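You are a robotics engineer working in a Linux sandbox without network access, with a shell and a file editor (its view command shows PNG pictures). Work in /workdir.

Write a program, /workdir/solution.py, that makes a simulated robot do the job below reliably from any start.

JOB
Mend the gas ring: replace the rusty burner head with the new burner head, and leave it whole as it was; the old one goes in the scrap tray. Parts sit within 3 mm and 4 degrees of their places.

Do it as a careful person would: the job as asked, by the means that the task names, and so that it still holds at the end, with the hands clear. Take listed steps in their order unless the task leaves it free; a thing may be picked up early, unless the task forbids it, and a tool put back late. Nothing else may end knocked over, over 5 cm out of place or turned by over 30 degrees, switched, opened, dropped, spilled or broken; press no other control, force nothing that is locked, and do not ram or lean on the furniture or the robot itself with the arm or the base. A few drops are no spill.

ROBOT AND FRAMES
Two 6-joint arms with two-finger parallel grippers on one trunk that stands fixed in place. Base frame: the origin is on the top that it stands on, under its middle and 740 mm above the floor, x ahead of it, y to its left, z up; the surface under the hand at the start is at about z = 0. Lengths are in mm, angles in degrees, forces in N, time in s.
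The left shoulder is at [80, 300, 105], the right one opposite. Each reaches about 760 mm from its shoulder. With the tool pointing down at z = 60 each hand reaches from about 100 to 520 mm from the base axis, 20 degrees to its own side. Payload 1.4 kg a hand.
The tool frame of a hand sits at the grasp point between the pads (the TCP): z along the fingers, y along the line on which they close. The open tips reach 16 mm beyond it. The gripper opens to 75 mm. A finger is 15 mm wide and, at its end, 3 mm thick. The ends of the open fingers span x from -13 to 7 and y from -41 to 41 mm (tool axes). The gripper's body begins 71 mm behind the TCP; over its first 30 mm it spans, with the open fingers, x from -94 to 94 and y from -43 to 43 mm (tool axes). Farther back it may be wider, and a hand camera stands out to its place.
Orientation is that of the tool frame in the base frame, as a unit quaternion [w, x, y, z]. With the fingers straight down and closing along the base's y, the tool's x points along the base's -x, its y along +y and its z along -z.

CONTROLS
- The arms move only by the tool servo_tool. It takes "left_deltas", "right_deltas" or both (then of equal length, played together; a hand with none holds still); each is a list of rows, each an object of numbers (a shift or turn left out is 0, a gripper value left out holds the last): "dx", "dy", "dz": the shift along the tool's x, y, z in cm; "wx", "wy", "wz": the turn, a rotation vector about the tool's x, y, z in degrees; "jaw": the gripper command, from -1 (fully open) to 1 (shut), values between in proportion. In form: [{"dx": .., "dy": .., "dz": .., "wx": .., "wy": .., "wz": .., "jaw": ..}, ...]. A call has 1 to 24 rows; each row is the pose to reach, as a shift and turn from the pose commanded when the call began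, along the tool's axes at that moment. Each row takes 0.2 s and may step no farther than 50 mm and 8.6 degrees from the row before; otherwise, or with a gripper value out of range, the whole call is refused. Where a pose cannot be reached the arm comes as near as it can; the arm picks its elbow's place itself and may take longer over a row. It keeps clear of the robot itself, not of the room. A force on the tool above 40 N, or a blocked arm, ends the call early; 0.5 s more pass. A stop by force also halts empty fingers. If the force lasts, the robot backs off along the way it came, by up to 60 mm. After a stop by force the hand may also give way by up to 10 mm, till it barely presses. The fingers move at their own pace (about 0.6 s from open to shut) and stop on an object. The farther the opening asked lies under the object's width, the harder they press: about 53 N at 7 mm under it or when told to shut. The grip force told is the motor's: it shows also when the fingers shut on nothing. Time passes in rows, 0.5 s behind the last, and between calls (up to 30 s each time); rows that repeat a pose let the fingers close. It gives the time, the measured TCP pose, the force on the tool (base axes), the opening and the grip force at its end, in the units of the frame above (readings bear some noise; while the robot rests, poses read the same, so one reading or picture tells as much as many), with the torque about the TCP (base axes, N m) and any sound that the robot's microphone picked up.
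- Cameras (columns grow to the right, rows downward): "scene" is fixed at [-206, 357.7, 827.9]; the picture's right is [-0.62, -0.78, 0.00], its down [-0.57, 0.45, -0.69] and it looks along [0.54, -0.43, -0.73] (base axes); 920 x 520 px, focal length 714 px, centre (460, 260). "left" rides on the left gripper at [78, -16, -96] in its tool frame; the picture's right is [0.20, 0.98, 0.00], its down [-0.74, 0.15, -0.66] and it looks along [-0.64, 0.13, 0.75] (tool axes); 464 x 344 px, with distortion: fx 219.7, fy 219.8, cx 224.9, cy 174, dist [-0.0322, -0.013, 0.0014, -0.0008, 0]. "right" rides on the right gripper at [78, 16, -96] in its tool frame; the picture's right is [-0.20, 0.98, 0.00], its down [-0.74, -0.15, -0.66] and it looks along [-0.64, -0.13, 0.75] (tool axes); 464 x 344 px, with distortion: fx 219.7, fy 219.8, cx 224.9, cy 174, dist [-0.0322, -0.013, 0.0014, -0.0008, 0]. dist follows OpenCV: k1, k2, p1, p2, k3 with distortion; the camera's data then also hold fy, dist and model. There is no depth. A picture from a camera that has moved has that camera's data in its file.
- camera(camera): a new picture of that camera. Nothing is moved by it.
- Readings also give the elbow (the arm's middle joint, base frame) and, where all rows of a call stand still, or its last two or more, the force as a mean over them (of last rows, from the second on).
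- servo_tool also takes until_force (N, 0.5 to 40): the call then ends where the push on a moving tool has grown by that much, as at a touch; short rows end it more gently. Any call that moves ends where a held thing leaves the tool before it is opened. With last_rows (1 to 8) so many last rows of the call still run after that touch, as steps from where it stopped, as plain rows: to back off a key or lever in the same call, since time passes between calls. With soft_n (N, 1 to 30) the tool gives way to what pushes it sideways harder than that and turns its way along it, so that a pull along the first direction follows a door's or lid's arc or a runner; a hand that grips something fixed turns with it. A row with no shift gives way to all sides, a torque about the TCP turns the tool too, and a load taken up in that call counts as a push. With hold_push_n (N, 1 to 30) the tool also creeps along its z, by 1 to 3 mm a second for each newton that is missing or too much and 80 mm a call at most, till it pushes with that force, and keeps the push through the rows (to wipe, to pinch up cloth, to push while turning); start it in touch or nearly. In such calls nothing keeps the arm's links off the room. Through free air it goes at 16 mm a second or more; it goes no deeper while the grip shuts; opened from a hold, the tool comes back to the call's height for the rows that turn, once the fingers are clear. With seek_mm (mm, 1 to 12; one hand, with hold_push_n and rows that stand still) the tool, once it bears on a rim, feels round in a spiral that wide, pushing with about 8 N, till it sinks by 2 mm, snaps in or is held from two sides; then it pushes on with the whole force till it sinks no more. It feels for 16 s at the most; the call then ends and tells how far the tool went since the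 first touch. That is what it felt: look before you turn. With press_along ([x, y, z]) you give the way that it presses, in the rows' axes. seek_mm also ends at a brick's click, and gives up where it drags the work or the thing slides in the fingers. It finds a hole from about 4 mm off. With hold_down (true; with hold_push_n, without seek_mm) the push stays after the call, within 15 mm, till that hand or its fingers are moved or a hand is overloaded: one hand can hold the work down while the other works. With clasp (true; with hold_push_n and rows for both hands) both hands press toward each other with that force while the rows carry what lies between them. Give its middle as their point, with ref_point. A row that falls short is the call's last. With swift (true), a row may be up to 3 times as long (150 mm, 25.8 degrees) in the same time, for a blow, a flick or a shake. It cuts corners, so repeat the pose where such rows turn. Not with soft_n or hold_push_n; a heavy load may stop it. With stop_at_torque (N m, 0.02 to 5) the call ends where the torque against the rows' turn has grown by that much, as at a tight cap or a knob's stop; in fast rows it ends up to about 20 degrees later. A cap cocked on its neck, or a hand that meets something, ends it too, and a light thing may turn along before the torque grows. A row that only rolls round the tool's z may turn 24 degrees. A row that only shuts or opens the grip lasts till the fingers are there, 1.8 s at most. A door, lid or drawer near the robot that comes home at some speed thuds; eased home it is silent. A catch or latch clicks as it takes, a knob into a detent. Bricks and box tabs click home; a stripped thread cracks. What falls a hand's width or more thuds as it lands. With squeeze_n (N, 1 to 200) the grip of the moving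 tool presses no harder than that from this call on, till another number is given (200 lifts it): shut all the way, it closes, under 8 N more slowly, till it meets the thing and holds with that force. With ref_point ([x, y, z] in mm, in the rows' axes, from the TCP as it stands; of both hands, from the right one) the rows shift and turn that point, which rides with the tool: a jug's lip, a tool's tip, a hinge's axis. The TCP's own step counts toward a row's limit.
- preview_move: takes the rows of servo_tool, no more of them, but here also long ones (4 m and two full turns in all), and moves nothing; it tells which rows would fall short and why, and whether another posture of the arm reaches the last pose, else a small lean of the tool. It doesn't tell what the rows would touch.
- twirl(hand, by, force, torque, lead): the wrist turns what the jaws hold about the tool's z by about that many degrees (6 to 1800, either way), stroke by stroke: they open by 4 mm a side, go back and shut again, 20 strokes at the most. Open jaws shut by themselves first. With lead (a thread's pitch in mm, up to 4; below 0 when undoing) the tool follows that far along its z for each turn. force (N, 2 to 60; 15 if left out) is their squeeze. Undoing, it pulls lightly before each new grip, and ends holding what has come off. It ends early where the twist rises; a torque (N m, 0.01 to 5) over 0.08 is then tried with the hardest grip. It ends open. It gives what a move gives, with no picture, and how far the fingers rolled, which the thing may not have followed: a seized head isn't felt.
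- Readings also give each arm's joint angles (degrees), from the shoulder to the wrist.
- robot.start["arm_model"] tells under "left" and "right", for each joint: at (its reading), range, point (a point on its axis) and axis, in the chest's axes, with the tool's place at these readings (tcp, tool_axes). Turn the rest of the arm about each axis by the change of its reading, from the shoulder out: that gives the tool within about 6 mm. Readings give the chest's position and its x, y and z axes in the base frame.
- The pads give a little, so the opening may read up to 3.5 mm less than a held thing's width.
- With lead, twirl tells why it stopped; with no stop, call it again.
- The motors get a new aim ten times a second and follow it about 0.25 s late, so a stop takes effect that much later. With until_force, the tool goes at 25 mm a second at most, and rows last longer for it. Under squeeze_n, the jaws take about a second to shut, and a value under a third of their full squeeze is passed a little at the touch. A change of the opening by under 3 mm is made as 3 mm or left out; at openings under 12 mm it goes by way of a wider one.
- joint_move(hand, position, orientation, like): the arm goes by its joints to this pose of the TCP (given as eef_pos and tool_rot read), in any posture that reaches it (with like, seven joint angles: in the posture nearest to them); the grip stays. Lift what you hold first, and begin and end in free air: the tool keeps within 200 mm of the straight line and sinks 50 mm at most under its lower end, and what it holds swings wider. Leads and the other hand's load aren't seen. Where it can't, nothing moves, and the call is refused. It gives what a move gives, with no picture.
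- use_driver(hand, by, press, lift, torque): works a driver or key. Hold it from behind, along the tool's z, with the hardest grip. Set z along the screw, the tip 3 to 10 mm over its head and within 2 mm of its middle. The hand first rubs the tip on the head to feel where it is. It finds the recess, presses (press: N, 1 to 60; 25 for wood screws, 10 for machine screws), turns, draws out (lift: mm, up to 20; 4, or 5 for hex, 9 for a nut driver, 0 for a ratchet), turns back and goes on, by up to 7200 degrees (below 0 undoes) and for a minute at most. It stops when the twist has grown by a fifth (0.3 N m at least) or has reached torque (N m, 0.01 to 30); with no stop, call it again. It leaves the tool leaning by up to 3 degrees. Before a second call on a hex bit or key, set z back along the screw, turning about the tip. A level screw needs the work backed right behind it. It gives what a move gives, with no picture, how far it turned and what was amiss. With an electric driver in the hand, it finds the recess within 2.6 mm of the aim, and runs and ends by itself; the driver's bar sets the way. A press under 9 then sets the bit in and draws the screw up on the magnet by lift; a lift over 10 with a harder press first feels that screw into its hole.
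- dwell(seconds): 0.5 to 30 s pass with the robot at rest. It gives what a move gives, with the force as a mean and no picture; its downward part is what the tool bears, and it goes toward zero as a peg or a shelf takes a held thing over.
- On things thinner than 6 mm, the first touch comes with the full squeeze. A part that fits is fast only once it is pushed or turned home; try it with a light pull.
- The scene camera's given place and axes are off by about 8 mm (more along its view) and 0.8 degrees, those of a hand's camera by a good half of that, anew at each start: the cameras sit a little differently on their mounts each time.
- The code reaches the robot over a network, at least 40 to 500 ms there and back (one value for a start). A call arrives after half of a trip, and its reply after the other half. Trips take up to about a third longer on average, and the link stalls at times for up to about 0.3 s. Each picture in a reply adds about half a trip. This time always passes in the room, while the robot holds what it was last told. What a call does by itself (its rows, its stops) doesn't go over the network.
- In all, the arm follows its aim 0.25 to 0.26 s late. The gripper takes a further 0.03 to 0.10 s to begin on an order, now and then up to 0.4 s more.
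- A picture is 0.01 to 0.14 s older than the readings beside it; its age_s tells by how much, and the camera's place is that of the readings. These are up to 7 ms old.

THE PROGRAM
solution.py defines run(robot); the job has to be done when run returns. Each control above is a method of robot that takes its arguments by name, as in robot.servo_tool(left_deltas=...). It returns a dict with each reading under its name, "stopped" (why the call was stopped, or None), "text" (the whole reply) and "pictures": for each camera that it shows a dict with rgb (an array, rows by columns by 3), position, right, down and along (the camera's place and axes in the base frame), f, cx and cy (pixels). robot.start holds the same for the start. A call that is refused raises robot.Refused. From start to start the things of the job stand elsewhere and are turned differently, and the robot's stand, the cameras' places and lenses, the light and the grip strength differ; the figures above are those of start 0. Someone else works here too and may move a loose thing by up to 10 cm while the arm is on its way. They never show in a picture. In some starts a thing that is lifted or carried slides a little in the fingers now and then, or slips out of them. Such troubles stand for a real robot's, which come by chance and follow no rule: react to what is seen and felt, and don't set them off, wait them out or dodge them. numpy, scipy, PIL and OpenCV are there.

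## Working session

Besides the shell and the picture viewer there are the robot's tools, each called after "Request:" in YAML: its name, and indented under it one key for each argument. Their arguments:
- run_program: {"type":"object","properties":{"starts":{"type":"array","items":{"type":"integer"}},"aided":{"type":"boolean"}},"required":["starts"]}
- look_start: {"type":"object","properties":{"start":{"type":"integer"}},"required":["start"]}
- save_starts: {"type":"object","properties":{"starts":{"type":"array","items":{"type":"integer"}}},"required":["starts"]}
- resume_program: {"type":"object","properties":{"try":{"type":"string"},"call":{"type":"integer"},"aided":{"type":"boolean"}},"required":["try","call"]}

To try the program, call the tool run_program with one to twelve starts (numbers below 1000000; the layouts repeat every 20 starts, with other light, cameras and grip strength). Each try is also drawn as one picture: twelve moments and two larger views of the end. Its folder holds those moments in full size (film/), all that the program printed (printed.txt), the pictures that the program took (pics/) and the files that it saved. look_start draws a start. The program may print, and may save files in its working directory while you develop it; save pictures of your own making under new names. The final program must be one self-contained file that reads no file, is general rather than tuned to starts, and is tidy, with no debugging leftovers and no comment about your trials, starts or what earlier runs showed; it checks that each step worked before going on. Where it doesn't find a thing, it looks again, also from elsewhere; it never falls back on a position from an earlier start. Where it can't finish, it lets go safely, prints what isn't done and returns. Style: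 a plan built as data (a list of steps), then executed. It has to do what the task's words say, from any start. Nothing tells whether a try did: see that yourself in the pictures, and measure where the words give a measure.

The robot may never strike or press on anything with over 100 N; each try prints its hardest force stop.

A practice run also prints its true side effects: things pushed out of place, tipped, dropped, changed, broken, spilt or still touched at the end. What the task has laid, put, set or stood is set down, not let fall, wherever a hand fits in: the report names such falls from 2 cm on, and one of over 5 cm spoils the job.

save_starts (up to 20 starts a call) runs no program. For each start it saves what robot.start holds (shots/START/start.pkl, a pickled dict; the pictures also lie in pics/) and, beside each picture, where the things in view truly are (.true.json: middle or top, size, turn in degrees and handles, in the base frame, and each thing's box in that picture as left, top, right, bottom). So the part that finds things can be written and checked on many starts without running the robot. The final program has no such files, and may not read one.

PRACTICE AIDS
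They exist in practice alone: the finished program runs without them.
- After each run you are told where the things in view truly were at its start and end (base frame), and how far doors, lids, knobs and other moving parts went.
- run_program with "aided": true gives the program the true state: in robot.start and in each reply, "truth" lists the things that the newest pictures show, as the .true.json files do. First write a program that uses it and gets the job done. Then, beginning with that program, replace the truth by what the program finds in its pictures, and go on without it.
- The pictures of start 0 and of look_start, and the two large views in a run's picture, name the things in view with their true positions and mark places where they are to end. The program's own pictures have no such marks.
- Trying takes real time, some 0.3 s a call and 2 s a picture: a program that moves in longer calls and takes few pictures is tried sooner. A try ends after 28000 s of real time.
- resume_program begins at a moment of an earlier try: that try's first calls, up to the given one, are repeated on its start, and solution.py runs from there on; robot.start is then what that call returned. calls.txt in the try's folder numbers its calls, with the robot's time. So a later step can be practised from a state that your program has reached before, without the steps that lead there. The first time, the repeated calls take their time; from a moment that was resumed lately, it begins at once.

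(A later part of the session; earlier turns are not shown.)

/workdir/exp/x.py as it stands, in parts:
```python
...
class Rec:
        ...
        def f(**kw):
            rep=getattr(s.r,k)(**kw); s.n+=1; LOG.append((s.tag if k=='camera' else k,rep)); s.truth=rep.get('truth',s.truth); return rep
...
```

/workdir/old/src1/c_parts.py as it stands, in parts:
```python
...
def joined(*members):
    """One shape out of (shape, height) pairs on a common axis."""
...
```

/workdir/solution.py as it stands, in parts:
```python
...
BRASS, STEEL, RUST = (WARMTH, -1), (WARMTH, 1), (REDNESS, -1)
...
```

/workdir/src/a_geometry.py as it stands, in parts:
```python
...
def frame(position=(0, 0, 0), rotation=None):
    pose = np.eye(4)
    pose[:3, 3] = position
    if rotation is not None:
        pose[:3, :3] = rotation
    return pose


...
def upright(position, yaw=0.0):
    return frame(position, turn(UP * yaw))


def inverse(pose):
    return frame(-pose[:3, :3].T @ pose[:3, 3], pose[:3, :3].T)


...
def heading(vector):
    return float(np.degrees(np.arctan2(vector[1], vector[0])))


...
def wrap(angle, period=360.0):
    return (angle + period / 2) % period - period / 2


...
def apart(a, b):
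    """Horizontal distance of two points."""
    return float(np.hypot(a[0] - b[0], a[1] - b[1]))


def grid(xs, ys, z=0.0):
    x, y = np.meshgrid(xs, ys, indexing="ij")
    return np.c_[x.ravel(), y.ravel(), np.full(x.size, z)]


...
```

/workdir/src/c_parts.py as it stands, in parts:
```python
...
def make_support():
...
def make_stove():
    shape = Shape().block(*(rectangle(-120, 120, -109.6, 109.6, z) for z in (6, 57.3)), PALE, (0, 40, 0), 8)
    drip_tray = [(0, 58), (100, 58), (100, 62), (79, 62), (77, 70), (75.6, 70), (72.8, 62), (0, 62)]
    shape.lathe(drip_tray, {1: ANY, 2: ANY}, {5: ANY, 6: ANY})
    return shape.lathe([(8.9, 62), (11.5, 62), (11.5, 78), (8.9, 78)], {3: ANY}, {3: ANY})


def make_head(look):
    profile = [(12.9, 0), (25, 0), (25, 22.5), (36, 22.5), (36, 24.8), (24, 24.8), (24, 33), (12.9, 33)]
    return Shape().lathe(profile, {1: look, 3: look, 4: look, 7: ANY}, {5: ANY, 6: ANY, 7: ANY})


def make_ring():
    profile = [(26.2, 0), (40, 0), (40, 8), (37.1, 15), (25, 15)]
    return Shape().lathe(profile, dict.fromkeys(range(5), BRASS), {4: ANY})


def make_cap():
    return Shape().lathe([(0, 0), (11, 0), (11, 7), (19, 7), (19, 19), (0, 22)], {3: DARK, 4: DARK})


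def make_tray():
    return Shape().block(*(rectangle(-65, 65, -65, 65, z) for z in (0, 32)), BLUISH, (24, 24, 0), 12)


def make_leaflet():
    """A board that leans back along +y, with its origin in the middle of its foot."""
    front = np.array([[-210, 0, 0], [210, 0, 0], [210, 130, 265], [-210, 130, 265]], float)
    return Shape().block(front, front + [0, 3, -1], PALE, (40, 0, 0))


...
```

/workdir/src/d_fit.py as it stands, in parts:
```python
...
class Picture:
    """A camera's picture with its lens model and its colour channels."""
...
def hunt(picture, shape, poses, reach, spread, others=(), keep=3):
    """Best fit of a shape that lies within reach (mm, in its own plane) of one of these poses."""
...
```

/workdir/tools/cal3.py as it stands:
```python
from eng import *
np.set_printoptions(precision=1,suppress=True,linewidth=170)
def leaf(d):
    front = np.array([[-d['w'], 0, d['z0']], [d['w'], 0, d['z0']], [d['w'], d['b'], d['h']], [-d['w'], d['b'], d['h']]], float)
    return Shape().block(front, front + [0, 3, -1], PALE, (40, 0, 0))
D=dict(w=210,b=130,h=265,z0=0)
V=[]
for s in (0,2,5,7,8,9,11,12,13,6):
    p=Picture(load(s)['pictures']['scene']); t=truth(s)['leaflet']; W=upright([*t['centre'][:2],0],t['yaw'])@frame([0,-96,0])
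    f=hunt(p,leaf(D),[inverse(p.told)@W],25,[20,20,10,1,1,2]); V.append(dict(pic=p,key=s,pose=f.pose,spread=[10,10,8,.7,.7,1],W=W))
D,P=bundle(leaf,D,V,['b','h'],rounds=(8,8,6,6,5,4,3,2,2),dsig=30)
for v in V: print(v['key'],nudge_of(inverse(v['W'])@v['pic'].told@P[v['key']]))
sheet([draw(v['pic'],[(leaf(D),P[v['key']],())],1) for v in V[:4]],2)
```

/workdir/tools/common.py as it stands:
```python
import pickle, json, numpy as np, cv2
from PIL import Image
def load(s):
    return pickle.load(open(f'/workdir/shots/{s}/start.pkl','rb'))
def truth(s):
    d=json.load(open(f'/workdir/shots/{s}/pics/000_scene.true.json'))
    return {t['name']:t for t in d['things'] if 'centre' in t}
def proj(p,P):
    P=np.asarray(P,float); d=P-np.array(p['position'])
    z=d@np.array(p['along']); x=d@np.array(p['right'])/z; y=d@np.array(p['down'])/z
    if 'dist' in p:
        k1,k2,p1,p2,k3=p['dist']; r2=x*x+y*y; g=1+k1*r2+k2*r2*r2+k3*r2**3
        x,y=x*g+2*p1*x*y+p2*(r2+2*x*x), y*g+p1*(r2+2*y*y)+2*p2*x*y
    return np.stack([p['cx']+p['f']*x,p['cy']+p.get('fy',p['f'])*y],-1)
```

View /tmp/a.png

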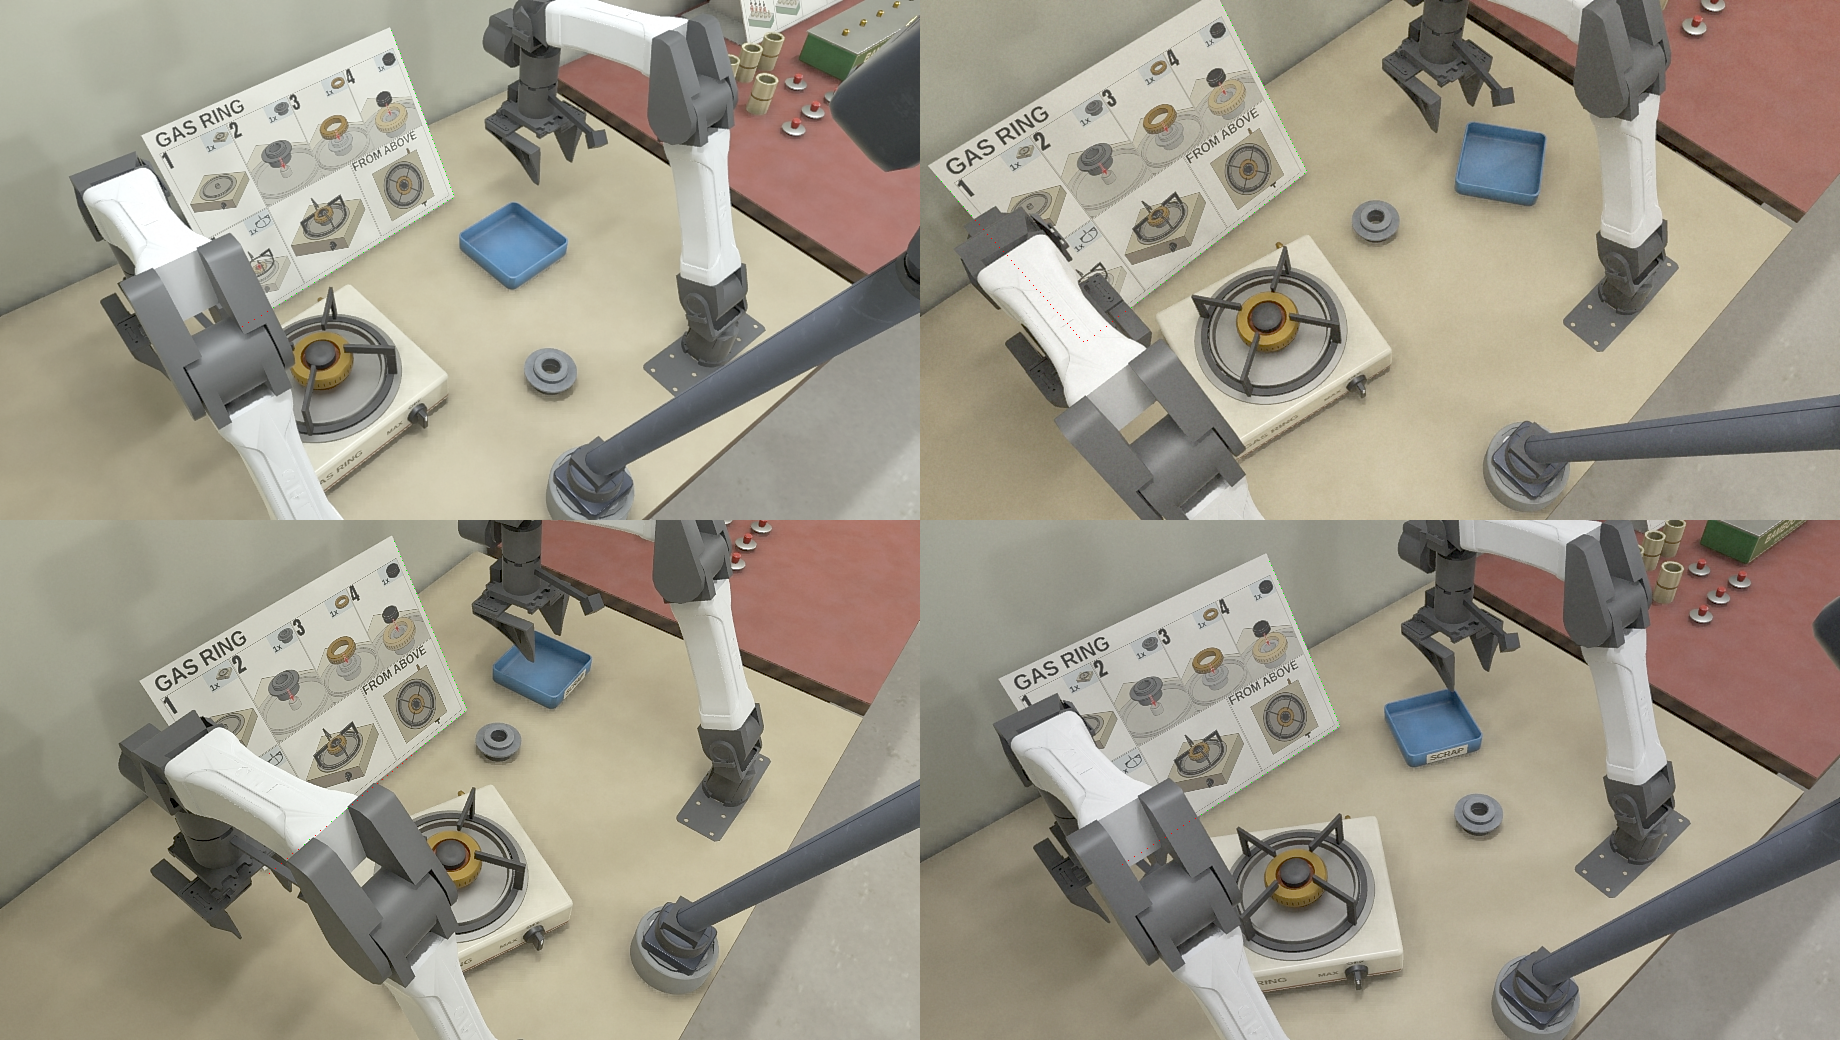

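```bash
cd /workdir/tools && sed -i 's/PALE, (40, 0, 0))/PALE, (40, 40, 0))/; s/b=130/b=145/' cal3.py && python cal3.py
```

```text
score 0.77 min 0.65 b=144.83(1.10) h=264.20(0.87)
0 [ 9.6 -1.  -7.  -1.2  0.1 -0.7]
2 [ 8.6  7.2 -6.4 -0.6 -0.6 -0.6]
5 [ 2.7 -6.   0.3 -1.4 -0.1  0.3]
7 [19.8 -1.5  8.  -1.1 -1.5 -1.4]
8 [ 0.6 -7.2  2.5 -0.1 -1.7 -1.5]
9 [ -1.3  -8.4 -10.5  -1.6   0.4  -1.2]
11 [-15.7   8.1 -14.9  -1.6   0.4  -0.6]
12 [ 7.7 10.1 -3.2 -1.  -0.1 -0.3]
13 [-15.3 -17.   -6.5  -2.    0.3   0.6]
6 [-14.7  -7.8   2.2  -1.5   0.3  -0.2]
```

```bash
cd /workdir && sed -i 's/\[210, 130, 265\], \[-210, 130, 265\]/[210, 150, 265], [-210, 150, 265]/; s/PALE, (40, 0, 0))/PALE, (40, 40, 0))/' src/c_parts.py && cd tools && cat > det.py <<'E'
from eng import *
import time
from multiprocessing import Pool
cv2.setNumThreads(1)
def seek(picture, camera, shape, period, places, reach, others=(), yaws=None):
    eye = inverse(camera); spread=[10,10,4,1.5,1.5,6 if period else .01]
    yaws = np.arange(0, period or 1, 22.5) if yaws is None else yaws
    fit = hunt(picture, shape, [eye @ upright(p, yaw) for p in places for yaw in yaws], reach, spread, others, keep=8)
    if period and fit.count:
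        fit = hunt(picture, shape, [fit.pose @ upright((0,0,0), yaw) for yaw in np.arange(0, period, 6)], 10, spread, others)
    return fit
stove=joined([(make_stove(),0),(make_head(RUST),62),(make_ring(),86),(make_cap(),88),(make_support(),62)])
T={'stove':(stove,180,'pan support'),'head':(make_head(BLUISH),0,'new burner head'),'tray':(make_tray(),90,'scrap tray'),'leaf':(make_leaflet(),360,'leaflet')}
def one(s):
    d=load(s); p=Picture(d['pictures']['scene']); t=truth(s); out=f'{s:2d}'
    for k,(sh,per,name) in T.items():
        t0=time.time(); W=upright([*t[name]['centre'][:2],0],t[name]['yaw'])
        if k=='leaf': W=W@frame([0,-96,0]); f=seek(p,p.told,sh,per,grid(np.arange(400,701,120),np.arange(-300,400,120)),60,yaws=np.arange(-110,-69,6))
        else: f=seek(p,p.told,sh,per,grid(np.arange(110,601,120),np.arange(-480,481,120)),60)
        P=p.told@f.pose; e=apart(P[:3,3],W[:3,3])
        out+=f' | {k} {f.score:.2f} n{f.count:3d} e{e:4.0f} y{wrap(heading(P[:3,0])-t[name]["yaw"],per or 1):4.0f} {time.time()-t0:.1f}s'
    return out
if __name__=='__main__':
    for r in Pool(2).imap(one,range(20)): print(r)
E
OMP_NUM_THREADS=1 OPENBLAS_NUM_THREADS=1 python det.py
```

```text
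 0 | stove 0.66 n781 e   7 y  -1 10.4s | head 0.75 n201 e   4 y   0 1.3s | tray 0.72 n 96 e   9 y   0 1.7s | leaf 0.80 n160 e  14 y  -2 1.3s
 1 | stove 0.78 n742 e  21 y   1 10.2s | head 0.49 n198 e  16 y  -0 1.0s | tray 0.77 n 96 e  16 y  -1 1.8s | leaf 0.85 n160 e  25 y   0 1.2s
 2 | stove 0.83 n866 e  12 y   0 9.6s | head 0.80 n195 e   7 y  -0 1.2s | tray 0.99 n 96 e   8 y  -0 1.5s | leaf 0.72 n155 e  15 y  -1 1.5s
 3 | stove 0.78 n670 e  24 y  -0 10.5s | head 0.75 n215 e  16 y  -0 1.4s | tray 0.68 n 96 e  20 y  -1 1.7s | leaf 0.64 n160 e  30 y   0 1.1s
 4 | stove 0.85 n644 e  19 y   1 10.0s | head 0.49 n207 e  13 y  -0 1.3s | tray 0.70 n 96 e  26 y   1 1.6s | leaf 0.75 n160 e  26 y   1 1.2s
 5 | stove 0.59 n795 e   7 y   0 10.0s | head 0.74 n209 e   8 y   0 1.2s | tray 0.65 n 96 e   8 y   2 1.6s | leaf 0.71 n160 e   7 y  -1 1.3s
 6 | stove 0.81 n746 e  20 y   0 10.1s | head 0.84 n203 e  16 y   0 1.1s | tray 0.52 n 96 e  11 y  -1 1.8s | leaf 0.82 n160 e  22 y   0 1.2s
 7 | stove 0.79 n845 e  19 y  -0 9.7s | head 0.77 n203 e  22 y   0 1.3s | tray 0.81 n 96 e  37 y  -1 1.5s | leaf 0.67 n160 e  23 y  -3 1.2s
 8 | stove 0.86 n858 e  10 y  -0 9.9s | head 0.67 n208 e   8 y   0 1.1s | tray 0.23 n 96 e  29 y  20 1.6s | leaf 0.69 n160 e   3 y  -3 1.2s
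 9 | stove 0.62 n762 e   7 y  -0 9.2s | head 0.66 n215 e  18 y   0 1.2s | tray 0.74 n 96 e  25 y   2 1.4s | leaf 0.54 n160 e  26 y   0 1.2s
10 | stove 0.80 n715 e  13 y   0 9.7s | head 0.81 n202 e  11 y  -0 1.2s | tray 0.74 n 96 e  13 y  -1 1.6s | leaf 0.77 n160 e  19 y   1 1.2s
11 | stove 0.89 n811 e  22 y  -1 9.8s | head 0.79 n192 e  14 y  -0 1.2s | tray 0.43 n 96 e  14 y  -3 1.7s | leaf 0.61 n160 e  17 y  -3 1.3s
12 | stove 0.86 n770 e  13 y  -0 9.6s | head 0.81 n200 e  12 y  -0 1.1s | tray 0.45 n 96 e   9 y  -1 1.6s | leaf 0.95 n160 e  16 y   0 1.2s
13 | stove 0.81 n675 e  23 y   1 9.4s | head 0.69 n207 e  22 y  -0 1.2s | tray 0.36 n 96 e  30 y   1 1.5s | leaf 0.79 n160 e  23 y   1 1.3s
14 | stove 0.86 n904 e   8 y  -1 10.7s | head 0.82 n170 e   7 y  -0 1.2s | tray 0.39 n 96 e  11 y   0 1.8s | leaf 0.75 n101 e   8 y  -0 1.2s
15 | stove 0.70 n825 e  16 y  -0 10.1s | head 0.80 n162 e  13 y   0 0.9s | tray 0.81 n 96 e  31 y  -1 1.7s | leaf 0.88 n110 e  19 y  -1 1.3s
16 | stove 0.81 n672 e  22 y   1 9.4s | head 0.71 n216 e   2 y  -0 0.6s | tray 0.63 n 96 e   3 y  -1 1.6s | leaf 0.76 n160 e  23 y   1 1.0s
17 | stove 0.84 n631 e  22 y  -0 9.8s | head 0.62 n216 e  10 y   0 1.3s | tray 0.68 n 96 e   9 y   1 1.5s | leaf 0.54 n160 e  19 y   2 1.2s
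18 | stove 0.83 n681 e  35 y   1 9.5s | head 0.64 n217 e  32 y  -0 1.0s | tray 0.71 n 96 e  38 y  -0 1.8s | leaf 0.75 n160 e  50 y   1 1.2s
19 | stove 0.80 n736 e  24 y  -0 9.9s | head 0.81 n208 e  24 y  -0 1.2s | tray 0.81 n 96 e  34 y   1 1.8s | leaf 0.75 n160 e  34 y   1 1.3s
```

```bash
cd /workdir/tools && cat > det2.py <<'E'
from det import *
T={'stove':(stove,90,'pan support'),'head':(make_head(BLUISH),0,'new burner head'),'tray':(make_tray(),90,'scrap tray'),'rusty':(make_head(RUST),0,'pan support'),'ring':(make_ring(),0,'pan support'),'cap':(make_cap(),0,'pan support'),'sup':(make_support(),90,'pan support')}
def one(s):
    d=load(s); p=Picture(d['pictures']['scene']); t=truth(s); out=f'{s:2d}'
    for k,(sh,per,name) in T.items():
        G=grid(np.arange(110,601,120),np.arange(-480,481,120)); G=G[np.abs(G-t[name]['centre'])[:,:2].max(1)>(130 if k in('head','tray') else 190)]
        f=seek(p,p.told,sh,per,G,60)
        P=p.told@f.pose
        out+=f' | {k} {f.score:.2f} ({P[0,3]:4.0f},{P[1,3]:4.0f})'
    return out
if __name__=='__main__':
    for r in Pool(2).imap(one,range(20)): print(r)
E
OMP_NUM_THREADS=1 OPENBLAS_NUM_THREADS=1 python det2.py
```

```text
 0 | stove 0.24 ( 584, -91) | head 0.26 ( 327,-169) | tray 0.32 ( 533,-511) | rusty 0.34 ( 578,  25) | ring 0.26 ( 621,-172) | cap 0.55 ( 480,-513) | sup 0.24 ( 572, -78)
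 1 | stove 0.23 ( 558,  64) | head 0.29 ( 417, 145) | tray 0.33 ( 504, 468) | rusty 0.26 ( 495,-242) | ring 0.23 ( 492, 429) | cap 0.60 ( 568, 355) | sup 0.31 ( 642, 220)
 2 | stove 0.62 ( 122, 374) | head 0.31 ( 592,-395) | tray 0.35 (  94,-270) | rusty 0.28 ( 584, -49) | ring 0.24 ( 613, 109) | cap 0.54 ( 636,  90) | sup 0.22 ( 494,-532)
 3 | stove 0.18 ( 597, 535) | head 0.26 ( 306, 240) | tray 0.19 ( 278, 158) | rusty 0.28 ( 488,-174) | ring 0.18 ( 628, -81) | cap 0.43 ( 623, 507) | sup 0.25 ( 619,-102)
 4 | stove 0.26 ( 583, 421) | head 0.38 ( 308, 379) | tray 0.36 ( 374, 264) | rusty 0.35 ( 577, 272) | ring 0.28 ( 592, 289) | cap 0.67 ( 550, 388) | sup 0.33 ( 586, 472)
 5 | stove 0.22 ( 486,  18) | head 0.36 ( 576,-413) | tray 0.36 ( 559, 262) | rusty 0.28 ( 499,-108) | ring 0.24 ( 547,-167) | cap 0.54 ( 549, -38) | sup 0.27 ( 445,-349)
 6 | stove 0.20 ( 351, -67) | head 0.31 ( 308, 269) | tray 0.33 ( 512, 448) | rusty 0.30 ( 583, 152) | ring 0.28 ( 597,  22) | cap 0.57 ( 569,  -2) | sup 0.29 ( 633, 504)
 7 | stove 0.23 ( 556, -72) | head 0.31 ( 613,  65) | tray 0.34 (  86,-290) | rusty 0.30 ( 575, -79) | ring 0.26 ( 621,  70) | cap 0.55 ( 650,  48) | sup 0.21 ( 595, -34)
 8 | stove 0.17 ( 491,-381) | head 0.31 ( 521,-423) | tray 0.34 (  85,-274) | rusty 0.27 ( 536,-443) | ring 0.23 ( 481,-481) | cap 0.57 ( 434,-502) | sup 0.28 ( 550,-443)
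 9 | stove 0.19 ( 543,-456) | head 0.37 ( 579,-425) | tray 0.35 (  75,-250) | rusty 0.27 ( 532,-123) | ring 0.21 ( 598,-179) | cap 0.52 ( 404,-352) | sup 0.22 ( 543,-459)
10 | stove 0.19 ( 374, -59) | head 0.28 ( 478, 142) | tray 0.32 (  89,-272) | rusty 0.31 ( 607, 126) | ring 0.25 ( 610,  82) | cap 0.60 ( 435,-160) | sup 0.29 ( 665, 114)
11 | stove 0.20 ( 211, -39) | head 0.35 ( 575, 416) | tray 0.36 (  95, 274) | rusty 0.32 ( 568,  26) | ring 0.29 ( 577,  47) | cap 0.70 ( 582,  33) | sup 0.46 (  46,-336)
12 | stove 0.26 ( 544, 272) | head 0.29 ( 319, 333) | tray 0.35 (  98, 257) | rusty 0.34 ( 539, -33) | ring 0.29 ( 583, 169) | cap 0.60 ( 473, 509) | sup 0.29 ( 579, -67)
13 | stove 0.21 ( 549, 471) | head 0.27 ( 409, 160) | tray 0.24 ( 353, 146) | rusty 0.26 ( 603, 196) | ring 0.24 ( 623, 218) | cap 0.52 ( 600, 316) | sup 0.21 ( 568, 394)
14 | stove 0.19 ( 513,  38) | head 0.31 ( 546,  -7) | tray 0.36 (  96, 316) | rusty 0.28 ( 554, 169) | ring 0.24 ( 559, -19) | cap 0.57 ( 566, 136) | sup 0.18 ( 530, 349)
15 | stove 0.24 ( 469, 211) | head 0.34 ( 410, 247) | tray 0.36 ( 102, 258) | rusty 0.32 ( 622, 137) | ring 0.27 ( 596, 175) | cap 0.78 ( 565, -26) | sup 0.35 ( 606,   0)
16 | stove 0.27 ( 415,  82) | head 0.41 ( 414, 178) | tray 0.29 ( 577, 518) | rusty 0.29 ( 551,-204) | ring 0.31 ( 410, 196) | cap 0.72 ( 441,  66) | sup 0.33 ( 524,  29)
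17 | stove 0.26 ( 547, 139) | head 0.27 ( 370, 302) | tray 0.24 ( 324, 291) | rusty 0.31 ( 566, 109) | ring 0.22 ( 365, 302) | cap 0.48 ( 581,  96) | sup 0.29 ( 588, 190)
18 | stove 0.27 ( 562, 342) | head 0.33 ( 288, 210) | tray 0.32 (  98,-310) | rusty 0.39 ( 626, 308) | ring 0.34 ( 642, 320) | cap 0.72 ( 566, -63) | sup 0.33 ( 611, 525)
19 | stove 0.22 ( 476,-204) | head 0.32 ( 304, 327) | tray 0.32 ( 608,-171) | rusty 0.32 ( 616, 201) | ring 0.25 ( 625, 210) | cap 0.66 ( 469,-114) | sup 0.25 ( 560, 364)
```

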